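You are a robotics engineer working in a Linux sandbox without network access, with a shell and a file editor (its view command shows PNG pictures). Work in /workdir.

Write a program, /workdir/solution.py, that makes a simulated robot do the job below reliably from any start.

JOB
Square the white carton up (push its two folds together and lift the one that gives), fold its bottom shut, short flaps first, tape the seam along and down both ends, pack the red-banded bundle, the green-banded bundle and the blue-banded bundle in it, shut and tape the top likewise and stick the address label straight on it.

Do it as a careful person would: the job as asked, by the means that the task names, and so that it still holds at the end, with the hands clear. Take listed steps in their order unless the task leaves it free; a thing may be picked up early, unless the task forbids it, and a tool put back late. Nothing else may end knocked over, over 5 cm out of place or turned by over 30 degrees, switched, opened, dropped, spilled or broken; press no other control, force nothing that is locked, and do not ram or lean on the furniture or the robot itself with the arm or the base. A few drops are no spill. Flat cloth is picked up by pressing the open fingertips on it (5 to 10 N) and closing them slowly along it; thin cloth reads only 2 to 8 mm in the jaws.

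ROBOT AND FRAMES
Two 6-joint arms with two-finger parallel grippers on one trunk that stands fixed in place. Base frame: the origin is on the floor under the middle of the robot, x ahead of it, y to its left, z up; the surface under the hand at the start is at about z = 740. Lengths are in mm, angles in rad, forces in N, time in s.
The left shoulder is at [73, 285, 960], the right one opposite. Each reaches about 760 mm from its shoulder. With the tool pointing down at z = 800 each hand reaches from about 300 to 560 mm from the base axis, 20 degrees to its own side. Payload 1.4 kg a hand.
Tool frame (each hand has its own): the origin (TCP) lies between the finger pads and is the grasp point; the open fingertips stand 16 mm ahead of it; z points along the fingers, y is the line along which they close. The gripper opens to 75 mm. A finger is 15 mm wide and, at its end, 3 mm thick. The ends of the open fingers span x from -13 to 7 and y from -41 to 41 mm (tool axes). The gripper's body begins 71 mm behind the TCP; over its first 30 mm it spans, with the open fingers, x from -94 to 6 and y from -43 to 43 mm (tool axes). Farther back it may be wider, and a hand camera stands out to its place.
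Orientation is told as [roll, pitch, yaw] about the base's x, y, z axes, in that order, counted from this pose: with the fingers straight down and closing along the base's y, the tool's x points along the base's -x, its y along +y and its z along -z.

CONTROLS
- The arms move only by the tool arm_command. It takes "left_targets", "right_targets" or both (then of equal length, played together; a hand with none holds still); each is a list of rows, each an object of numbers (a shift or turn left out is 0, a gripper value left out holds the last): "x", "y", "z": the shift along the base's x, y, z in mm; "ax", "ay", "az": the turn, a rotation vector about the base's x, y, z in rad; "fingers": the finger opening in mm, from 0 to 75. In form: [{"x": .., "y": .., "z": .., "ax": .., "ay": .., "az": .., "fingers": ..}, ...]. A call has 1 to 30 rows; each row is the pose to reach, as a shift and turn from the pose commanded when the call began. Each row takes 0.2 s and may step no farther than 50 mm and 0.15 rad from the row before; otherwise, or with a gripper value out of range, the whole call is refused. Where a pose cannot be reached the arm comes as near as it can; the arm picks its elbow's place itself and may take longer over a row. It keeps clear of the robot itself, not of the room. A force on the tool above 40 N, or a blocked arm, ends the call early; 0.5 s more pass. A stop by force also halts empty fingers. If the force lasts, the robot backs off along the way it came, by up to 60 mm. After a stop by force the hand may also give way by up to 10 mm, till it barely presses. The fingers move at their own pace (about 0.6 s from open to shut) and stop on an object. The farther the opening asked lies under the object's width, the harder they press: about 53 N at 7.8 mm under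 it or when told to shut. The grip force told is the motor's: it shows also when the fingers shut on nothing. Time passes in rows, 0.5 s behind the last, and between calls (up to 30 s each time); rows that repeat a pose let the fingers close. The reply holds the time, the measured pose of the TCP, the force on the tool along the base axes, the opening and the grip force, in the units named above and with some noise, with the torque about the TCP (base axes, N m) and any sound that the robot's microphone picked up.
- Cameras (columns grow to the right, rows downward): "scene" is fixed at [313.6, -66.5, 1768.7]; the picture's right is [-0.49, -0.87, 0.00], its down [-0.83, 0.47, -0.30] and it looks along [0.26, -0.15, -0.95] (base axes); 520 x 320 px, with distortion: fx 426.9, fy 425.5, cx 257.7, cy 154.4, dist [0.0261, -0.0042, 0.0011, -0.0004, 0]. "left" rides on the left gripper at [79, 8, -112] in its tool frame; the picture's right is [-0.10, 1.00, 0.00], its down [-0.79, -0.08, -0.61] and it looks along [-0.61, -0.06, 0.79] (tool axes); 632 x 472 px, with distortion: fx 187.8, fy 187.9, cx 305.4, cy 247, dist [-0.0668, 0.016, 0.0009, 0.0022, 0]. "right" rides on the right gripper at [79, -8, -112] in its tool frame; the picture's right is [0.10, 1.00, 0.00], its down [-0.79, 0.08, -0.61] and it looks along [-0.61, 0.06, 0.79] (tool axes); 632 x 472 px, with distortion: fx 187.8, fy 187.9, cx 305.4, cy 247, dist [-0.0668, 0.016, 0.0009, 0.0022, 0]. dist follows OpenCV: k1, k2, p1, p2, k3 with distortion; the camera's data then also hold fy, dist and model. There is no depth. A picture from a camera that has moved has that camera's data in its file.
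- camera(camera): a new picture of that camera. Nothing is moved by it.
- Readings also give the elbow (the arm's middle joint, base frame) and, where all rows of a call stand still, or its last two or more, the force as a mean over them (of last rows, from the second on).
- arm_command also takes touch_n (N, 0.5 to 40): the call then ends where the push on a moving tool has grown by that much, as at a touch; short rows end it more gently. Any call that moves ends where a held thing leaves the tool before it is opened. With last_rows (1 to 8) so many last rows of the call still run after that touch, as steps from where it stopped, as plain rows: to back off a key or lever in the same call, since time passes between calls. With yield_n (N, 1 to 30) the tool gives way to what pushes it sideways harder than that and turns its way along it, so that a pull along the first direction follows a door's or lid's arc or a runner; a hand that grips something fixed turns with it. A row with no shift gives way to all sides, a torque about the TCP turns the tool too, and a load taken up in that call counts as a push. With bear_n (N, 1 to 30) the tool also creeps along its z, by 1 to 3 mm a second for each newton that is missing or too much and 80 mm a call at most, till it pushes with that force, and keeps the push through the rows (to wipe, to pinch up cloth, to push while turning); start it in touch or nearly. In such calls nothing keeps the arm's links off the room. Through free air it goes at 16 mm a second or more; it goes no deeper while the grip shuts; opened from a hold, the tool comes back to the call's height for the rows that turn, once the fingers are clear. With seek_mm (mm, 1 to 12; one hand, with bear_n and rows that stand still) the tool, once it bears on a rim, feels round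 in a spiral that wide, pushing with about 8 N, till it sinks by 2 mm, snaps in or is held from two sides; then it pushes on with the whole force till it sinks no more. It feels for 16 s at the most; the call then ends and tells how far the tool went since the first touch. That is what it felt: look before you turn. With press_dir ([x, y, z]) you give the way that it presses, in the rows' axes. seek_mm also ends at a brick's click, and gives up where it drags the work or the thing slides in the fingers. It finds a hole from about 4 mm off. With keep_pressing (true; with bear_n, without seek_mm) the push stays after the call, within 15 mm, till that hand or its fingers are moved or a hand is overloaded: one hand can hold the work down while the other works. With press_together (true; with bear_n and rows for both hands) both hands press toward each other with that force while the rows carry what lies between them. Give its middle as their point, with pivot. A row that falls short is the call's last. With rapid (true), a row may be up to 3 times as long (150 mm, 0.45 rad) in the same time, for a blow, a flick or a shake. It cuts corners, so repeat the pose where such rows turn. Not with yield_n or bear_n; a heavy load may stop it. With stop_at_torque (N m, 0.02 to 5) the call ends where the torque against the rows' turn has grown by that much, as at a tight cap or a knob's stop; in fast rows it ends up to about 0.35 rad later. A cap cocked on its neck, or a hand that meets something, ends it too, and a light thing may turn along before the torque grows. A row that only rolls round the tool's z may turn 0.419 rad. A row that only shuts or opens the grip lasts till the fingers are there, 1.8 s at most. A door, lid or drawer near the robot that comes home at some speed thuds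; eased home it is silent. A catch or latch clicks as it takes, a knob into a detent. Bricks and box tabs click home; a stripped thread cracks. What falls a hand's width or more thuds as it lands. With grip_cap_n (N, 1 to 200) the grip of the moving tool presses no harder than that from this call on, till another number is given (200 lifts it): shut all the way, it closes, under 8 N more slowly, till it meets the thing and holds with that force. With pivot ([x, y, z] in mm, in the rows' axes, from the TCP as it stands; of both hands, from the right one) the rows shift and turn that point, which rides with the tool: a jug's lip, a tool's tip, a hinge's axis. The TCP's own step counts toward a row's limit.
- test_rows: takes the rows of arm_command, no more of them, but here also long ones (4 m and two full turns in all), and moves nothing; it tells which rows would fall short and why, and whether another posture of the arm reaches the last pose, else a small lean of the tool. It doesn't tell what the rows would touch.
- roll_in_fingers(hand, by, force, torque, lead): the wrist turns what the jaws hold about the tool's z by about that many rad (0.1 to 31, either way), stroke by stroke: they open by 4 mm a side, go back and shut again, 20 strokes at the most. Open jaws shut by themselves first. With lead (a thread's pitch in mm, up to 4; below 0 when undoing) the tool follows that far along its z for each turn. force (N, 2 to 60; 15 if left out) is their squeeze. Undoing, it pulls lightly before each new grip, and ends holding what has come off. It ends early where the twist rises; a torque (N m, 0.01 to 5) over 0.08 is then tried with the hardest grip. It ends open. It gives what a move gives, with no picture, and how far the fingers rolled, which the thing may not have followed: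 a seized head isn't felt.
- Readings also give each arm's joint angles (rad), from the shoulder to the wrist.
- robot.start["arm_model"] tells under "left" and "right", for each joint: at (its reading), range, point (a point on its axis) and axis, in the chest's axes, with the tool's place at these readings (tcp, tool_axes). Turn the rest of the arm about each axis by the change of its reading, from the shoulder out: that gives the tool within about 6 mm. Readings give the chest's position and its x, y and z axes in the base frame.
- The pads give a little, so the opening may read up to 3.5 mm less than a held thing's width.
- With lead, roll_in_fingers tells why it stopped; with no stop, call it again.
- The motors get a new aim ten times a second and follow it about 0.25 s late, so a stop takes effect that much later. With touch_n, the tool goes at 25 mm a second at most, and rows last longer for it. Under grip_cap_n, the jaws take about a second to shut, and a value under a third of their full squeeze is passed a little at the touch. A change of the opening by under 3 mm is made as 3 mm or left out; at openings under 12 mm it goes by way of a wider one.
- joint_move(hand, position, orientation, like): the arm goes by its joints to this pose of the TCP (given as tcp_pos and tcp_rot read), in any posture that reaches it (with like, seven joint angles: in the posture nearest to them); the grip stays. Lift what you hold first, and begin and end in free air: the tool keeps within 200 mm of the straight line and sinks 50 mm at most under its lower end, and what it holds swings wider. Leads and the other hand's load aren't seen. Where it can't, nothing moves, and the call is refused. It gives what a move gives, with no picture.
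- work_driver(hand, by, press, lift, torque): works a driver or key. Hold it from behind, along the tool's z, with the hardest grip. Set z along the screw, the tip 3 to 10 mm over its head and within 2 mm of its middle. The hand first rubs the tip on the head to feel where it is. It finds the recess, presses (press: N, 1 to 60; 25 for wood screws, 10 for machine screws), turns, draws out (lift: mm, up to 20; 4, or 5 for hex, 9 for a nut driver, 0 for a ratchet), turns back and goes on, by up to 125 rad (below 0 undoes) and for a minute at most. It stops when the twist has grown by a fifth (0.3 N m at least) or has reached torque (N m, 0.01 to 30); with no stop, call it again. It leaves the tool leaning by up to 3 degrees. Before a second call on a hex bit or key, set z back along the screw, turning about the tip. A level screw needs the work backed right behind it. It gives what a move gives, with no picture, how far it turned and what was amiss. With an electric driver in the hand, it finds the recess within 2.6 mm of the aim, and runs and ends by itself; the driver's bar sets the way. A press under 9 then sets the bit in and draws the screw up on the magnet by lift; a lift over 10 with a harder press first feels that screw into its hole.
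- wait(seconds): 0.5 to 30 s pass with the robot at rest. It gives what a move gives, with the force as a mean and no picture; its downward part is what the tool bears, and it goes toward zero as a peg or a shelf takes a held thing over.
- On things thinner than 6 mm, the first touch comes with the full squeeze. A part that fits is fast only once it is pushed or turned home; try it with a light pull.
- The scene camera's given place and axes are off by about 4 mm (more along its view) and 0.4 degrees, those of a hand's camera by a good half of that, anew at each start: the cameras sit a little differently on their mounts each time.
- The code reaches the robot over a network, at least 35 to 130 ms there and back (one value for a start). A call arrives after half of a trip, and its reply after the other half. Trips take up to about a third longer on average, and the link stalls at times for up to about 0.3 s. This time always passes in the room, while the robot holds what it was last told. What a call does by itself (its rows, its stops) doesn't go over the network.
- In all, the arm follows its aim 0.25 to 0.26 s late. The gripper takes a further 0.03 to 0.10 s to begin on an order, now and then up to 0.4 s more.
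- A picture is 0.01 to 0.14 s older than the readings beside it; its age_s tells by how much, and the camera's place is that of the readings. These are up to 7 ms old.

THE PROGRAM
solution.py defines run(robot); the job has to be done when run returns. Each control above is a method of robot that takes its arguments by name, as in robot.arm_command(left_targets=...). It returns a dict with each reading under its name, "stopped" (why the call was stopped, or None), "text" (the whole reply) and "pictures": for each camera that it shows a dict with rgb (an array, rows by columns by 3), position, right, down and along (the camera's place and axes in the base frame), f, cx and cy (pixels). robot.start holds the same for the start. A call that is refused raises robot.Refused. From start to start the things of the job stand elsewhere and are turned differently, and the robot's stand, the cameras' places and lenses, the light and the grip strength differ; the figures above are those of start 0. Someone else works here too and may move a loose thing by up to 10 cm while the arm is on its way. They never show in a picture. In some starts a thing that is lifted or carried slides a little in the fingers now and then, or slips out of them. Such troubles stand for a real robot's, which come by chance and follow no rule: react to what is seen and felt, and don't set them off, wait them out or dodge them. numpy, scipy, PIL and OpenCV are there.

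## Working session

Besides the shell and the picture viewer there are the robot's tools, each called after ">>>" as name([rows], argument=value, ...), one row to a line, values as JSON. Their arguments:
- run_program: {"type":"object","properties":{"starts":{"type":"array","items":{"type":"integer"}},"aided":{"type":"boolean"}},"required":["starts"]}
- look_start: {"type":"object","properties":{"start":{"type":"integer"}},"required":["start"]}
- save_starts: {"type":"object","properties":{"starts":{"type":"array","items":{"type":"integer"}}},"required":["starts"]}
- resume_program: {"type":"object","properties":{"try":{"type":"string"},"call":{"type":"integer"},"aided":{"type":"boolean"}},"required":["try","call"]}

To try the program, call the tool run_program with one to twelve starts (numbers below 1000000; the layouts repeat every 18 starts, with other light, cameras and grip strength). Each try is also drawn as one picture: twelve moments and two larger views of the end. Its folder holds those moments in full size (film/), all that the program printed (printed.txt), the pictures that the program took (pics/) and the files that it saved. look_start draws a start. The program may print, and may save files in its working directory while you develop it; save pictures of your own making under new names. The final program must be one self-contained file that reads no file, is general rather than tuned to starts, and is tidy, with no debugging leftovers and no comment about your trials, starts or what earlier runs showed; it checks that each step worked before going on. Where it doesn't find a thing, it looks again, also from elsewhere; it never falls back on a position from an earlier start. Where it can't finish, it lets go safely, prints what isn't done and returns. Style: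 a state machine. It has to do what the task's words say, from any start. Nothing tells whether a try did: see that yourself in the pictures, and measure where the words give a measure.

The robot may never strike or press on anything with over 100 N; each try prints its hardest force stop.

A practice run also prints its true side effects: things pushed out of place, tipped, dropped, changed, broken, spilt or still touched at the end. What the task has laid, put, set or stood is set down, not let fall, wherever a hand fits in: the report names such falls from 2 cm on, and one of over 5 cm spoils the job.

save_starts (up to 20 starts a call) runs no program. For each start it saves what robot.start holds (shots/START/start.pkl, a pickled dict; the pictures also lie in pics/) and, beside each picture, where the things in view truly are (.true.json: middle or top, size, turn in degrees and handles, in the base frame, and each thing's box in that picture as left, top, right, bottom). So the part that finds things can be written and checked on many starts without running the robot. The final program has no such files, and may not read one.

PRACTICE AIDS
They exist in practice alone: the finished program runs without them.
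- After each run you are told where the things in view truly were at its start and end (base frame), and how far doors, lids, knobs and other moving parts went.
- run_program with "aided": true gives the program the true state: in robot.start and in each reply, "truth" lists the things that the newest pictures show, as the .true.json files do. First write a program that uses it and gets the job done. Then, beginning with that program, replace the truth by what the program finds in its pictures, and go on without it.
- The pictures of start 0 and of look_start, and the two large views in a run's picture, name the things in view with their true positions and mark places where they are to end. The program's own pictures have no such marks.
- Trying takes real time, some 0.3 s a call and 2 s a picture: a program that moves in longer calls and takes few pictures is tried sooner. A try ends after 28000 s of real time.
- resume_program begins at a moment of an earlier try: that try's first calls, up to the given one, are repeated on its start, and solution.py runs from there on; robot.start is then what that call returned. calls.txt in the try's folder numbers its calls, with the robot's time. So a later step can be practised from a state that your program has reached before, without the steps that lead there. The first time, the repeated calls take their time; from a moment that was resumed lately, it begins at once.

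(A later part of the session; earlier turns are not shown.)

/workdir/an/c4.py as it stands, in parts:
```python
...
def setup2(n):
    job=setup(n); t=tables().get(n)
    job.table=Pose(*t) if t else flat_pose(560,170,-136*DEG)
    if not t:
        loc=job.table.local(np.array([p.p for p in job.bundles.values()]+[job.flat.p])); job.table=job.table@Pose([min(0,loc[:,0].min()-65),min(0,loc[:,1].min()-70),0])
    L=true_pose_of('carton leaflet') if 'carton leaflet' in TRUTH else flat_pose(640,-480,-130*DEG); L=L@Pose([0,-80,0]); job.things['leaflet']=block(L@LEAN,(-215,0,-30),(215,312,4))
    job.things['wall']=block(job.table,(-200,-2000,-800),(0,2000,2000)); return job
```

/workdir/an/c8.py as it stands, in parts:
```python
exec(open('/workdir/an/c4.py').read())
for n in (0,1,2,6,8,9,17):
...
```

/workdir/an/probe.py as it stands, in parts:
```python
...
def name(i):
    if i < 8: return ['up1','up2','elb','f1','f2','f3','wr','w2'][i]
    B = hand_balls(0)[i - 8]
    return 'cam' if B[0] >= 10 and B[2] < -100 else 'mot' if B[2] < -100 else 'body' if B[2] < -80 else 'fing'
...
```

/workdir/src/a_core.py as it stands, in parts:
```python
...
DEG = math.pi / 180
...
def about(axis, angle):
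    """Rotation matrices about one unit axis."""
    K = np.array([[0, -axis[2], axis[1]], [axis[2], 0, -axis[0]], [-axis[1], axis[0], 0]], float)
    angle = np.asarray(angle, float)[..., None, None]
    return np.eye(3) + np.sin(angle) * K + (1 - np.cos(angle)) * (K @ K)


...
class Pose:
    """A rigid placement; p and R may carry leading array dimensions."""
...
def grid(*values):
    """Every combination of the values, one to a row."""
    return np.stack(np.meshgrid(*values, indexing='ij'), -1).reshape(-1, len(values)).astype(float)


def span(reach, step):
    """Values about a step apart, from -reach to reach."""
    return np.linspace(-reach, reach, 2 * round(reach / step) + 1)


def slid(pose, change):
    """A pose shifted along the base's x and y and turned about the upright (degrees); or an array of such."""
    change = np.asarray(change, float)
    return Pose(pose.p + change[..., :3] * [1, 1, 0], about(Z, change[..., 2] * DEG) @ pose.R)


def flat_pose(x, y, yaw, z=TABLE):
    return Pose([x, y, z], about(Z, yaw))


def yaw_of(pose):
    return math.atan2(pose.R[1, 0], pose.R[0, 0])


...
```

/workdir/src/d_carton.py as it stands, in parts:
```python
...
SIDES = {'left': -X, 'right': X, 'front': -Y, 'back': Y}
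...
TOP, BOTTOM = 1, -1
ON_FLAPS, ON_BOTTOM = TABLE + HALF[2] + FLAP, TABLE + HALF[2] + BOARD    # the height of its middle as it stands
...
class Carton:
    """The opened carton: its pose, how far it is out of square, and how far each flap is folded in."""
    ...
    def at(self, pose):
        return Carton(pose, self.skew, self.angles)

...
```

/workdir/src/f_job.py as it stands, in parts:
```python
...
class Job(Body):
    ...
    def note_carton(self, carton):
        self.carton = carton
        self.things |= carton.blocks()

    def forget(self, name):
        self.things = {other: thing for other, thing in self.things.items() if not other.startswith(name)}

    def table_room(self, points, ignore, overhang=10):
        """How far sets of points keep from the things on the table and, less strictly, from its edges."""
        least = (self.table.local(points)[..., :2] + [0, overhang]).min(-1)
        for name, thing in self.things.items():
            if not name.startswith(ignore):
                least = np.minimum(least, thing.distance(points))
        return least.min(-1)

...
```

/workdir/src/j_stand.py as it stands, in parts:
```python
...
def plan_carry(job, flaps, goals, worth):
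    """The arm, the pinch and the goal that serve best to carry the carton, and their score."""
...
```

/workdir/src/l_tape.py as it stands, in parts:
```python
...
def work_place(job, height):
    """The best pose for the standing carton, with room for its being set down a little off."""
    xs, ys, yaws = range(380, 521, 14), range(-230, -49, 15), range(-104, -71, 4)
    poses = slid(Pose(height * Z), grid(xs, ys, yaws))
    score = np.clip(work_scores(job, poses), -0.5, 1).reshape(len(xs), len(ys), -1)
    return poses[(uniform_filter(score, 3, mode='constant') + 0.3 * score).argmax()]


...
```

```bash
cd /workdir && cat > an/c9.py <<'EOF'
exec(open('/workdir/an/c4.py').read())
job=setup2(int(sys.argv[1])); job.forget('bundle'); job.forget('carton')
work=work_place(job,ON_FLAPS); changes=grid(span(60,60),span(60,60),np.arange(0,100,12)); goals=slid(work,changes)
room=job.table_room(goals.at(grid((-113,0,113),(-78,0,78),[-120])),('carton',),35); worth=np.minimum(room/15,1)-np.abs(changes)@[0.002,0.002,0.004]-1
for yaw in (-125,-110,-95,-80):
    print('yaw',yaw)
    for x in (320,350,380,410,440):
        out=''
        for y in (-220,-180,-140,-100):
            job.forget('carton'); job.note_carton(Carton(flat_pose(x,y,yaw*DEG,817)@Pose(R=about(X,-math.pi/2)),5*DEG))
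            s,a,g,G=plan_carry(job,[(side,BOTTOM) for side in SIDES],goals@Pose(R=about(X,math.pi)),worth)
            out+=f' | {s:4.1f} {a.name[0]} {g.p[0]:4.0f} {g.p[1]:3.0f} {yaw_of(G)/DEG:3.0f}' if s>-2 else ' | '+' '*19
        print(x,out)
EOF
python3 an/c9.py 6
```

```text
yaw -125
320  |                     |                     |                     |                    
350  |  0.3 l -112   1 -32 |  0.3 l -112   1 -32 |  0.3 l -112   1 -32 |  0.3 l -112   1 -32
380  |  0.3 l -112   1 -32 |  0.3 l -112   1 -32 |  0.3 l -112   1 -32 |  0.3 l -112   1 -32
410  |  0.3 l -112   1 -32 |  0.3 l -112   1 -32 |  0.3 l -112   1 -32 |  0.3 l -112   1 -32
440  |  1.2 l  -28 -76 -80 |  0.3 l -112   1 -32 |  0.4 r  -78 -76 -92 |  0.4 r  -78 -76 -92
yaw -110
320  |                     |                     |                     |                    
350  |                     |                     |                     |                    
380  |                     |                     |                     |                    
410  |  0.3 l -112   1 -32 |  0.3 l -112   1 -32 |  0.3 l -112   1 -32 |  0.3 l -112   1 -32
440  |  0.3 l -112   1 -32 |  0.3 l -112   1 -32 |  0.3 l -112   1 -32 |  0.3 l -112   1 -32
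yaw -95
320  |                     |                     |                     |                    
350  |                     |                     |                     |                    
380  |  0.3 l -111  -5 -32 |  0.3 l -111  -5 -32 |                     |                    
410  |  0.2 l -109 -23 -20 |                     |                     | -0.0 l  110  13   4
440  |  0.3 l -112   1 -32 |  0.3 l -112   1 -32 |  0.3 l -112   1 -32 |  0.3 l -112   1 -32
yaw -80
320  |                     |                     |                     |                    
350  |                     |                     |                     |                    
380  |                     |                     |                     |                    
410  |  0.4 l -111  -5 -32 |  0.5 r   11 -76 -92 |  0.4 l -111  -5 -32 |  0.4 l -111  -5 -32
440  |  1.1 l -111  -5 -20 |  1.1 l -111  -5 -20 |  1.1 l -111  -5 -20 |  1.1 l -111  -5 -20
```

```bash
cd /workdir; wc -l src/*.py; cat src/a_core.py
```

```text
   322 src/a_core.py
   296 src/b_body.py
   270 src/c_see.py
   124 src/d_carton.py
   130 src/dbg.py
    16 src/e1.py
     7 src/e2.py
    19 src/e3.py
    74 src/e_things.py
    91 src/f_job.py
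   114 src/g_survey.py
   146 src/h_bundles.py
   118 src/i_open.py
   130 src/j_stand.py
   118 src/k_shut.py
    53 src/l_tape.py
    16 src/n_pack.py
    28 src/w_run.py
  2072 total
import math
from collections import Counter

import cv2
import numpy as np
from scipy.ndimage import map_coordinates, uniform_filter
from scipy.spatial.transform import Rotation

X, Y, Z = np.eye(3)
TABLE = 740.0
DEG = math.pi / 180


class Failed(Exception):
    """A step could not be done."""


# ---------------------------------------------------------------- geometry

def norm(v):
    return np.linalg.norm(v, axis=-1)


def unit(v):
    v = np.asarray(v, float)
    return v / norm(v)[..., None]


def turn(v):
    """Rotation matrix of a rotation vector (or of an array of them)."""
    return Rotation.from_rotvec(np.asarray(v, float)).as_matrix()


def turn_of(R):
    return Rotation.from_matrix(R).as_rotvec()


def about(axis, angle):
    """Rotation matrices about one unit axis."""
    K = np.array([[0, -axis[2], axis[1]], [axis[2], 0, -axis[0]], [-axis[1], axis[0], 0]], float)
    angle = np.asarray(angle, float)[..., None, None]
    return np.eye(3) + np.sin(angle) * K + (1 - np.cos(angle)) * (K @ K)


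def wrap(angle):
    return (angle + math.pi) % (2 * math.pi) - math.pi


def axes(z, x=None, y=None):
    """Rotation matrix with this z axis and, as nearly as can be, this x or y axis."""
    z = unit(z)
    if x is None:
        x = np.cross(y, z)
    x = unit(x - z * np.dot(x, z))
    return np.column_stack([x, np.cross(z, x), z])


class Pose:
    """A rigid placement; p and R may carry leading array dimensions."""

    def __init__(self, p=(0, 0, 0), R=np.eye(3)):
        self.p, self.R = np.array(p, float), np.array(R, float)
        if self.p.ndim < self.R.ndim - 1:
            self.p = self.p + np.zeros(self.R.shape[:-1])

    def __matmul__(self, other):
        return Pose(self.p + (self.R @ other.p[..., None])[..., 0], self.R @ other.R)

    def __add__(self, shift):
        return Pose(self.p + shift, self.R)

    def __getitem__(self, index):
        return Pose(self.p[index], self.R[index])

    def inverse(self):
        back = np.swapaxes(self.R, -1, -2)
        return Pose(-(back @ self.p[..., None])[..., 0], back)

    def at(self, points):
        """Points of this frame in the outer frame."""
        points = np.asarray(points, float)
        if points.ndim == 1:
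            return self.R @ points + self.p
        return points @ np.swapaxes(self.R, -1, -2) + self.p[..., None, :]

    def local(self, points):
        return (np.asarray(points, float) - self.p) @ self.R

    def nudged(self, change):
        """Shifted by change[:3] and turned by change[3:] (degrees), both in its own axes."""
        return self @ Pose(change[:3], turn(np.asarray(change[3:6]) * DEG))

    def toward(self, other, part):
        return Pose(self.p + part * (other.p - self.p), turn(part * turn_of(other.R @ self.R.T)) @ self.R)

    def gap(self, other):
        return norm(other.p - self.p), norm(turn_of(other.R @ self.R.T))


def stack(poses):
    return Pose([pose.p for pose in poses], [pose.R for pose in poses])


def join(*arrays):
    return Pose(np.concatenate([poses.p for poses in arrays]), np.concatenate([poses.R for poses in arrays]))


def placed(spot, R, point):
    """The pose in orientation R (or an array of them) that puts a point of its own on a spot."""
    return Pose(spot - R @ np.asarray(point, float), R)


def grid(*values):
    """Every combination of the values, one to a row."""
    return np.stack(np.meshgrid(*values, indexing='ij'), -1).reshape(-1, len(values)).astype(float)


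def span(reach, step):
    """Values about a step apart, from -reach to reach."""
    return np.linspace(-reach, reach, 2 * round(reach / step) + 1)


def slid(pose, change):
    """A pose shifted along the base's x and y and turned about the upright (degrees); or an array of such."""
    change = np.asarray(change, float)
    return Pose(pose.p + change[..., :3] * [1, 1, 0], about(Z, change[..., 2] * DEG) @ pose.R)


def flat_pose(x, y, yaw, z=TABLE):
    return Pose([x, y, z], about(Z, yaw))


def yaw_of(pose):
    return math.atan2(pose.R[1, 0], pose.R[0, 0])


class Block:
    """An oriented box that the arms keep clear of."""

    def __init__(self, pose, size):
        self.pose, self.half = pose, np.asarray(size, float) / 2

    def distance(self, points):
        d = np.abs(self.pose.local(points)) - self.half
        return norm(np.maximum(d, 0)) + np.minimum(d.max(-1), 0)

    def hides(self, eye, points):
        """Which of the points lie behind the block, seen from the eye."""
        origin, way = self.pose.local(eye), (points - eye) @ self.pose.R + 1e-9
        a, b = (-self.half - origin) / way, (self.half - origin) / way
        enter, leave = np.minimum(a, b).max(-1), np.maximum(a, b).min(-1)
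        return (enter < leave) & (leave > 0) & (enter < 1 - 5 / norm(way))


def block(pose, low, high):
    low, high = np.array(low, float), np.array(high, float)
    return Block(pose @ Pose((low + high) / 2), high - low)


def solve(residual, x, prior, scale, rounds=5):
    """Robust least squares; prior holds each unknown's spread about zero. Gives them and their doubt."""
    x, prior = np.array(x, float), np.asarray(prior, float)
    for k in range(rounds):
        r = residual(x)
        if k % 3 == 0:
            J = np.array([(residual(x + 0.01 * e) - r) / 0.01 for e in np.eye(len(x))]).T
        width = scale * max(1.0, 2.0 ** (rounds - 3 - k))
        weight = 1 / (width ** 2 + r ** 2)
        H = J.T @ (J * weight[:, None]) + np.diag(prior ** -2.0)
        x -= np.linalg.solve(H, J.T @ (weight * r) + x / prior ** 2)
    return x, np.sqrt(np.diag(np.linalg.inv(H)))


# ---------------------------------------------------------------- arm model

LOW = np.array([-2.583, -1.536, 0.035, -1.536, 0.035, -2.059])
HIGH = np.array([3.019, 2.059, 3.054, 1.536, 3.107, 2.059])
STIFFNESS = np.array([80, 80, 80, 10, 10, 10.0])               # N m per rad, of the joint servos
FLEX = np.array([0.08, 0.08, 0.03, 0.35, 0.35, 0.35]) * DEG    # rad per N m, unseen by the encoders
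PLAY = np.array([0, 0, 0, 0.13, 0.13, 0]) * DEG
UPPER_ARM, FOREARM, ELBOW_BEND = 264.0, math.hypot(245, 60), math.atan2(60, 245)
WRIST_TO_TOOL = np.array([44.0, 0, 166.3])
TIP = np.array([0, 0, 16.0])
READ_UPRIGHT = np.diag([-1.0, 1.0, -1.0])


def hand_balls(opening):
    """The gripper and its camera as balls (x, y, z, radius) in the tool frame."""
    balls = []
    for side in (1, -1):
        for z, xs, r in ((14, (-6, 4), 2), (5, (-13, -4, 4), 3), (-7, (-22, -9, 3), 4.5), (-21, (-32, -15, 1), 7),
                         (-37, (-46, -24, -2), 10), (-58, (-80, -55, -30, -5), 14)):
            balls += [(x, side * (opening / 2 + r), z, r) for x in xs]
        balls += [(x, side * 26, -86, 19) for x in (-77, -44, -11)]
    balls += [(x, 0, -86, 19) for x in (-77, -11)] + [(-44, 0, z, 35) for z in (-120, -155, -190)]
    balls += [(10, 0, -125, 14), (40, 0, -125, 14), (82, -9, -120, 24), (82, 9, -120, 24)]
    return np.array(balls, float)


class Arm:
    """One arm: its kinematics, what was last read from it, and how far these readings are off."""

    def __init__(self, name):
        self.name, self.side = name, 1 if name == 'left' else -1
        self.base = np.array([60.0, 300.0 * self.side, 960.0])
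        self.tool_axes = np.array([[1.0, 0, 0], [0, 0, -self.side], [0, self.side, 0]])
        self.errors = np.zeros(15)      # joint zeros (deg), base shift (mm), camera mount (mm, deg)
        self.fingers = 75.0
        self.hold()
        self.trim = np.zeros(6)
        self.q = self.read = self.sent = self.aim = self.force = self.opening = self.squeeze = self.mount = None

    def hold(self, grip=None, balls=(), weight=0.0):
        """Notes what the hand holds: the tool's pose in its frame, balls that fill it, and its weight."""
        self.load, self.held = np.reshape(balls, (-1, 4)).astype(float), 0.0 if grip is None else self.opening
        self.weight = (0.0, TIP)
        if grip is not None:
            self.load[:, :3] = grip.local(self.load[:, :3])
            self.weight = (weight, grip.local(0 * X))

    def chain(self, q):
        """Tool pose, joint places and joint axes for joint angles (or an array of them)."""
        q = np.asarray(q, float)
        R0 = about(Z, -self.side * q[..., 0])
        R1, R2, R3 = (R0 @ about(Y, q[..., 1:k].sum(-1)) for k in (2, 3, 4))
        R4 = R3 @ about(-self.side * X, q[..., 4])
        R = R4 @ about(Y, q[..., 5]) @ self.tool_axes
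        shoulder = self.base + 20 * R0[..., 0]
        elbow = shoulder + UPPER_ARM * R1[..., 2]
        wrist = elbow + R2 @ np.array([-60.0, 0, 245])
        cross = wrist + 74 * R3[..., 2]
        places = np.stack([shoulder - 20 * R0[..., 0], shoulder, elbow, wrist, cross, cross], -2)
        ways = np.stack([-self.side * R0[..., 2], R0[..., 1], R0[..., 1], R0[..., 1],
                         -self.side * R3[..., 0], R4[..., 1]], -2)
        return Pose(cross + R @ WRIST_TO_TOOL, R), places, ways

    def tool(self, q):
        return self.chain(q)[0]

    @staticmethod
    def outreach(q):
        """How far the wrist's crossing lies in front of the arm's first axis; 0 for an elbow near straight."""
        upper, fore = q[..., 1], q[..., 1] + q[..., 2] - ELBOW_BEND
        out = 20 + UPPER_ARM * np.sin(upper) + FOREARM * np.sin(fore) + 74 * np.sin(q[..., 1:4].sum(-1))
        return out * (fore - upper > 0.2)

    def joints(self, pose):
        """Joint angles for a tool pose (or an array of them), and their least room to a limit."""
        d = pose.p - pose.R @ WRIST_TO_TOOL - self.base
        heading = np.arctan2(d[..., 1], d[..., 0])
        R = about(Z, -heading) @ pose.R
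        q4 = np.arccos(np.clip(-self.side * R[..., 1, 2], -1, 1))
        pitch = np.arctan2(R[..., 0, 2], R[..., 2, 2])
        roll = about(-self.side * X, -q4) @ about(Y, -pitch) @ R @ self.tool_axes.T
        out = np.hypot(d[..., 0], d[..., 1]) - 20 - 74 * np.sin(pitch)
        up = d[..., 2] - 74 * np.cos(pitch)
        c = (out ** 2 + up ** 2 - UPPER_ARM ** 2 - FOREARM ** 2) / (2 * UPPER_ARM * FOREARM)
        bend = np.arccos(np.clip(c, -1, 1))
        q1 = np.arctan2(out, up) - np.arctan2(FOREARM * np.sin(bend), UPPER_ARM + FOREARM * np.cos(bend))
        q2 = bend + ELBOW_BEND
        q = np.stack([-self.side * heading, q1, q2, wrap(pitch - q1 - q2), q4,
                      np.arctan2(roll[..., 0, 2], roll[..., 0, 0])], -1)
        room = np.minimum(np.minimum(q - LOW, HIGH - q).min(-1), bend - 0.25 - 3 * np.maximum(c - 1, 0))
        return q, room

    def torques(self, q, force, point, moment=(0, 0, 0)):
        """Joint torques (N m) that a force at a point of the tool and a moment (N mm) give."""
        tool, places, ways = self.chain(q)
        levers = tool.at(point)[..., None, :] - places
        return (ways * (np.cross(levers, np.asarray(force)[..., None, :]) + moment)).sum(-1) / 1000

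    def sag(self, q, outside=0.0):
        """How far the links bend beyond the encoders, under their weight and outside torques."""
        tool, places, ways = self.chain(q)
        masses = ((1.24, (places[1] + places[2]) / 2), (0.85, (places[2] + places[3]) / 2),
                  (0.46, 0.3 * places[3] + 0.7 * places[4]), (0.35, tool.at([-44, 0, -160])),
                  (0.6, tool.at([-35, 0, -90])))
        torque = np.zeros(6) + outside
        for k, (mass, centre) in enumerate(masses):
            torque[:k + 2] += (ways * np.cross(centre - places, -9.81e-3 * mass * Z)).sum(-1)[:k + 2]
        return FLEX * torque + PLAY * np.tanh(torque / 0.05)

    def order(self, q, torque=0.0):
        """The joint command that holds the arm at q, carries its load and exerts these torques."""
        torque = torque + self.torques(q, self.weight[0] * Z, self.weight[1])
        return q - self.sag(q, -torque) + torque / STIFFNESS + self.trim

    def row(self, pose, fingers):
        """A row of arm_command that leads to a pose."""
        values = np.r_[pose.p - self.sent.p, turn_of(pose.R @ self.sent.R.T)]
        row = dict(zip(('x', 'y', 'z', 'ax', 'ay', 'az'), map(float, values)))
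        if fingers is not None:
            row['fingers'] = self.fingers = float(fingers)
        return row

    def bent(self):
        """The joints as read, with the bending that the present load gives."""
        strain = self.q - self.joints(self.sent)[0]
        strain -= np.clip(strain, -0.7 * DEG, 0.7 * DEG)
        return self.q + self.sag(self.q, strain * STIFFNESS)

    def true_pose(self, bent=None, errors=None):
        bent = self.bent() if bent is None else bent
        errors = self.errors if errors is None else errors
        return self.tool(bent + errors[:6] * DEG) + errors[6:9]

    def reach(self, pose):
        """The readings at which the tool truly stands at this pose, and their room to the limits."""
        q, room = self.joints(pose + -self.errors[6:9])
        q = q - self.errors[:6] * DEG
        return q, np.minimum(room, np.minimum(q - LOW, HIGH - q).min(-1))

    def balls(self, q, opening=None, load=None, as_read=False):
        """Centres and radii of balls that fill the arm and its load, for readings q."""
        errors = self.errors * (not as_read)
        tool, places, _ = self.chain(np.asarray(q) + errors[:6] * DEG)
        hand = np.vstack([hand_balls(self.fingers if opening is None else opening),
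                          self.load if load is None else load])
        links = [places[..., a, :] * (1 - t) + places[..., a + 1, :] * t
                 for a, t in ((1, 0.45), (1, 0.7), (1, 1), (2, 0.25), (2, 0.5), (2, 0.75), (2, 1), (3, 0.6))]
        centres = np.concatenate([np.stack(links, -2), tool.at(hand[:, :3])], -2) + errors[6:9]
        return centres, np.r_[42, 42, 52, 48, 44, 40, 42, 40, hand[:, 3]]
```

```bash
cd /workdir; cat src/b_body.py
```

```text
# ---------------------------------------------------------------- moving

SHELF_TOP = 856.0
SHELF = block(Pose(), (-130, -432, 815), (163, 432, SHELF_TOP))
FEET = [block(Pose(), (10, y - 45, SHELF_TOP), (125, y + 45, 930)) for y in (-300, 300)]
MAST = block(Pose(), (-125, -62, SHELF_TOP), (-16, 62, 1800))
ROW_MM, ROW_RAD = 46.0, 0.135
NEAR_TIP = np.clip(20 + 0.3 * hand_balls(0)[:, 2], 0, None)     # room that the fingers need not keep at work


def all_turns(directions=200, rolls=12):
    """Orientations spread evenly over all that there are."""
    k = np.arange(directions) + 0.5
    up, around = 1 - 2 * k / directions, k * math.pi * (3 - math.sqrt(5))
    ring = np.sqrt(1 - up ** 2)
    frames = np.array([axes(z, x=X) for z in np.column_stack([ring * np.cos(around), ring * np.sin(around), up])])
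    return (frames[:, None] @ about(Z, np.arange(rolls) * 2 * math.pi / rolls)).reshape(-1, 3, 3)


TURNS = all_turns()


def padded(radii):
    """The radii of an arm's balls with the room that the robot keeps between its arms' links."""
    return radii + np.where(radii >= 35, 24, np.where(radii >= 19, 14, 4))


class Step:
    """Where the tool is to be, the force that it is to exert at a point of it, and the opening."""

    def __init__(self, pose, push=None, fingers=None, point=TIP, moment=(0, 0, 0)):
        self.pose, self.push, self.fingers, self.point, self.moment = pose, push, fingers, point, moment


class Body:
    """Both arms, moved in terms of where the tools truly are."""

    def __init__(self, robot):
        self.robot = robot
        self.left, self.right = Arm('left'), Arm('right')
        self.arms = (self.left, self.right)
        self.things = {}
        self.random = np.random.default_rng(1)
        self.note(robot.start)
        for arm in self.arms:
            arm.fingers = min(arm.opening, 75.0)
            self.rebase(arm)

    def other(self, arm):
        return self.right if arm is self.left else self.left

    def note(self, reply):
        for arm in self.arms:
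            if arm.name + '_tcp_pos' in reply:
                R = Rotation.from_euler('xyz', reply[arm.name + '_tcp_rot']).as_matrix() @ READ_UPRIGHT
                arm.read = Pose(reply[arm.name + '_tcp_pos'], R)
                arm.q = arm.joints(arm.read)[0]
                arm.force = np.array(reply[arm.name + '_contact_force'], float)
                arm.opening, arm.squeeze = reply[arm.name + '_opening'], reply[arm.name + '_grasp_force']
        return reply

    def rebase(self, arm):
        """Takes the pose as read for the commanded one, as the robot does after a stop."""
        arm.sent, arm.trim = arm.read, np.zeros(6)
        arm.aim = Step(arm.true_pose())

    def command(self, arm, step):
        """The joint command that brings about a step."""
        q, room = arm.reach(step.pose)
        if room < -0.03:
            raise Failed(f'the {arm.name} arm cannot reach {np.round(step.pose.p)}')
        return arm.order(q, 0.0 if step.push is None else arm.torques(q, step.push, step.point, step.moment))

    def play(self, paths, **options):
        """Sends rows of (joint command, opening), 30 to a call. Gives the reason of a stop, or None."""
        rows = {arm: [(arm.sent, None)] for arm in paths}
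        for k in range(max(map(len, paths.values()))):
            aims = {arm: path[min(k, len(path) - 1)] for arm, path in paths.items()}
            legs = {arm: (rows[arm][-1][0], arm.tool(np.clip(q, LOW, HIGH))) for arm, (q, _) in aims.items()}
            count = max(1, math.ceil(max(np.max(np.divide(a.gap(b), (49, 0.147))) for a, b in legs.values())))
            for arm, (a, b) in legs.items():
                rows[arm] += [(a.toward(b, (n + 1) / count), aims[arm][1]) for n in range(count)]
        for first in range(1, len(rows[arm]), 30):
            targets = {}
            for arm, own in rows.items():
                targets[arm.name + '_targets'] = [arm.row(*aim) for aim in own[first:first + 30]]
                arm.sent = own[first:first + 30][-1][0]
            reply = self.note(self.robot.arm_command(**targets, **options))
            stopped = reply['stopped'] or next((key for key in reply if 'out of reach' in key), None)
            if stopped:
                for arm in paths:
                    self.rebase(arm)
            for arm in paths:
                if arm.opening < 0.7 * arm.held:
                    arm.hold()
                    raise Failed(f'something has slipped from the {arm.name} hand')
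            if stopped:
                return stopped
        return None

    def follow(self, steps, speed=120.0, **options):
        """Takes one or both tools along straight lines through their steps, in time with each other."""
        paths = {arm: [] for arm in steps}
        before = {arm: (arm.aim.pose, arm.joints(arm.sent)[0]) for arm in steps}
        for k in range(max(map(len, steps.values()))):
            legs, count = {}, 1
            for arm, own in steps.items():
                step = own[min(k, len(own) - 1)]
                (start, q0), q1 = before[arm], self.command(arm, step)
                legs[arm] = (start, step, q0 - arm.reach(start)[0], q1 - arm.reach(step.pose)[0])
                for mm, rad in (start.gap(step.pose), arm.tool(q0).gap(arm.tool(q1))):
                    count = max(count, math.ceil(max(mm, 200 * rad) / min(0.2 * speed, 40)),
                                math.ceil(rad / 0.12))
                before[arm] = (step.pose, q1)
            for arm, (start, step, extra0, extra1) in legs.items():
                for part in np.arange(1, count + 1) / count:
                    q = arm.reach(start.toward(step.pose, part))[0]
                    paths[arm].append((q + extra0 + part * (extra1 - extra0), step.fingers))
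        for arm, own in steps.items():
            arm.aim = own[-1]
        stopped = self.play(paths, **options)
        if stopped and 'touch_n' not in options:
            raise Failed('a move was cut short: ' + stopped)
        return stopped

    def move(self, arm, pose, fingers=None, push=None, point=TIP, speed=120.0, **options):
        return self.follow({arm: [Step(pose, push, fingers, point)]}, speed, **options)

    def shift(self, arm, by, **options):
        return self.move(arm, arm.aim.pose + by, **options)

    def grip(self, arm, fingers, **options):
        """Opens or shuts the fingers where they are, and gives the opening reached."""
        if fingers > 0:
            arm.hold()
        self.play({arm: [(arm.joints(arm.sent)[0], fingers)] * 2}, **options)
        return arm.opening

    def settle(self, arm, within=0.8, tries=3):
        """Works off what joint friction leaves between the aim and the tool, in free air."""
        for _ in range(tries):
            now = arm.true_pose()
            if norm(now.at(TIP) - arm.aim.pose.at(TIP)) < within:
                break
            arm.trim = np.clip(arm.trim + arm.reach(arm.aim.pose)[0] - arm.reach(now)[0], -0.04, 0.04)
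            self.follow({arm: [arm.aim]})

    # ------------------------------------------------------------ finding a way

    @staticmethod
    def body_room(arm, q, opening=None, load=None):
        """The least distance of the arm at readings q from the trunk and from its own upper links."""
        centres, radii = arm.balls(q, opening, load, as_read=True)
        least = (SHELF.distance(centres[..., 3:, :]) - radii[3:] + 7 * (radii[3:] < 8)).min(-1)
        for part in (MAST, *FEET):
            least = np.minimum(least, (part.distance(centres[..., 7:, :]) - radii[7:]).min(-1) - 4)
        own = norm(centres[..., 8:, None, :] - centres[..., None, :5, :]) - radii[8:, None] - (70, 70, 52, 28, 24)
        shoulder = norm(centres[..., 8:, :] - arm.base) - radii[8:] - 75
        return np.minimum(least, np.minimum(own.min((-1, -2)), shoulder.min(-1)))

    def clearance(self, arm, q, opening=None, load=None, ignore=(), other_q=None, touching=False):
        """The least distance of the arm at readings q from the table, the things and the robot."""
        centres, radii = arm.balls(q, opening, load)
        if touching:
            radii[8:8 + len(NEAR_TIP)] -= NEAR_TIP
        least = np.minimum((centres[..., 2] - radii).min(-1) - TABLE, self.body_room(arm, q, opening, load))
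        for name, thing in self.things.items():
            if not name.startswith(tuple(ignore)):
                least = np.minimum(least, (thing.distance(centres) - radii).min(-1))
        if 'arm' not in ignore:
            other = self.other(arm)
            places = [other.q, other.joints(other.sent)[0]] if other_q is None else other_q
            spots, sizes = other.balls(np.reshape(places, (-1, 6)))
            spots, sizes = spots.reshape(-1, 3), np.tile(padded(sizes), len(spots))
            d = (centres ** 2).sum(-1)[..., None] + (spots ** 2).sum(-1) - 2 * centres @ spots.T
            least = np.minimum(least, (np.sqrt(np.maximum(d, 0)) - sizes - padded(radii)[:, None]).min((-1, -2)))
        return least

    def rate(self, arm, poses, push=None, point=TIP, **options):
        """Scores an array of poses by their room to the joint limits and to things; below 0 is unfit."""
        q, room = arm.reach(poses)
        score = np.minimum(room / 0.15, 1)
        fit = room > 0
        if fit.any():
            parts = np.array_split(q[fit], fit.sum() // 300 + 1)
            free = np.concatenate([self.clearance(arm, part, **options) for part in parts])
            if push is not None:
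                sent = q[fit] + arm.torques(q[fit], np.broadcast_to(push, poses.p.shape)[fit], point) / STIFFNESS
                free = np.minimum(free, self.body_room(arm, sent, options.get('opening')))
            score[fit] = np.minimum(score[fit], free / 20)
        return score

    def fitness(self, arm, spot, turns=TURNS, point=TIP, **options):
        """Scores the orientations in which a point of the tool could be at a spot."""
        return self.rate(arm, Pose(spot - turns @ point, turns), touching=True, **options)

    @staticmethod
    def sequence(scores, turns=TURNS, stiff=0.5):
        """The orientations, one for each array of scores, that score best and differ least."""
        fit = [np.flatnonzero(score > max(score.max() - 0.6, -0.5)) for score in scores]
        if not all(map(len, fit)):
            raise Failed('no posture fits')
        cost, came = (1 - scores[0][fit[0]]) ** 2, []
        for score, before, now in zip(scores[1:], fit, fit[1:]):
            apart = (3 - turns[now].reshape(-1, 9) @ turns[before].reshape(-1, 9).T)    # about the angle squared
            total = cost + stiff * apart * (1 + 4 * apart)
            came.append(total.argmin(1))
            cost = total.min(1) + (1 - score[now]) ** 2
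        path = [int(cost.argmin())]
        for back in came[::-1]:
            path.append(back[path[-1]])
        chosen = [among[k] for among, k in zip(fit, path[::-1])]
        return turns[chosen], min(score[k] for score, k in zip(scores, chosen))

    def way(self, arm, goal, margin, ignore, barred):
        """Corners of a free path in joint space from the arm's aim to the goal, shunning barred postures."""
        start = arm.reach(arm.aim.pose)[0]
        ends = np.array([start, goal])
        at_ends = np.minimum(self.clearance(arm, ends, ignore=ignore) - 1, margin)
        lever = np.array([550, 550, 420, 260, 190, 120])
        least_out = min(arm.outreach(ends).min() - 20, 110)

        def free(a, b):
            q = np.linspace(a, b, int(np.abs(b - a) @ lever / 14) + 2)
            away = norm((q[:, None] - ends) * lever)
            need = np.minimum(margin, (at_ends + 0.12 * away).min(-1))
            if any((norm((q - one) * lever) < np.minimum(away.min(-1), 110)).any() for one in barred):
                return False
            return (arm.outreach(q) >= least_out).all() and all(
                (self.clearance(arm, q[k::4], ignore=ignore) >= need[k::4]).all() for k in range(min(4, len(q))))

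        if free(start, goal):
            return [start, goal]
        trees = [[(start, None)], [(goal, None)]]
        for k in range(1500):
            spread = 0.25 + k / 500
            target = np.clip(start + self.random.random() * (goal - start) + self.random.normal(0, spread, 6),
                             LOW + 0.05, HIGH - 0.05)
            target[0] = np.clip(target[0], ends[:, 0].min() - 0.5, ends[:, 0].max() + 0.5)
            joined = []
            for tree in (trees if k % 2 else trees[::-1]):
                near = int(norm((np.array([node[0] for node in tree]) - target) * lever).argmin())
                if not joined:
                    target = tree[near][0] + (target - tree[near][0]) * min(
                        1.0, 160 / norm((target - tree[near][0]) * lever))
                if not free(tree[near][0], target):
                    break
                tree.append((target, near))
                joined.append(tree)
            if len(joined) == 2:
                halves = []
                for tree in trees:
                    index, half = len(tree) - 1, []
                    while index is not None:
                        half.append(tree[index][0])
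                        index = tree[index][1]
                    halves.append(half)
                path = halves[0][::-1] + halves[1][1:]
                for _ in range(40):
                    i, j = sorted(self.random.integers(0, len(path) - 1, 2))
                    a, b = (path[n] + self.random.random() * (path[n + 1] - path[n]) for n in (i, j))
                    if i < j and free(a, b):
                        path[i + 1:j + 1] = [a, b]
                return path
        raise Failed(f'no free way for the {arm.name} arm')

    def travel(self, arm, pose, fingers=None, margin=18.0, ignore=(), pace=1.0):
        """Goes to a pose through free air, around whatever is known to be in the way."""
        goal, room = arm.reach(pose)
        if room < -0.01:
            raise Failed(f'the {arm.name} arm cannot reach {np.round(pose.p)}')
        barred = []
        for _ in range(3):
            corners = self.way(arm, goal, margin + 12 * len(barred), ignore, barred)
            dense = np.vstack([np.linspace(a, b, int(np.abs(b - a).max() / 0.004) + 2)
                               for a, b in zip(corners, corners[1:])])
            if not self.run_along(arm, dense, fingers, pace):
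                arm.aim = Step(pose)
                return
            barred.append(arm.q)
            reached = int(norm(dense - arm.q).argmin())
            self.run_along(arm, dense[max(reached - 45, 0):reached + 1][::-1], None, pace)
        raise Failed(f'the {arm.name} arm is stopped on its way')

    def run_along(self, arm, dense, fingers, pace):
        """Plays a densely given path in joint space, easing in and out."""
        tools = arm.tool(np.vstack([dense[:1], dense]))
        angles = norm(turn_of(tools.R[1:] @ np.swapaxes(tools.R[:-1], -1, -2)))
        rows = np.cumsum(np.maximum(norm(np.diff(tools.p, axis=0)) / ROW_MM, angles / ROW_RAD)) / pace
        marks = np.linspace(0, rows[-1], math.ceil(rows[-1]) + 1)
        marks = np.r_[marks[min(1, len(marks) - 1)] / 2, marks[1:-1], max(rows[-1] - 0.2, 0), rows[-1]]
        arm.trim, arm.aim = np.zeros(6), Step(arm.true_pose(dense[-1]))
        path = [dense[min(np.searchsorted(rows, mark), len(dense) - 1)] for mark in np.sort(marks)]
        return self.play({arm: [(arm.order(q), fingers) for q in path]})
```

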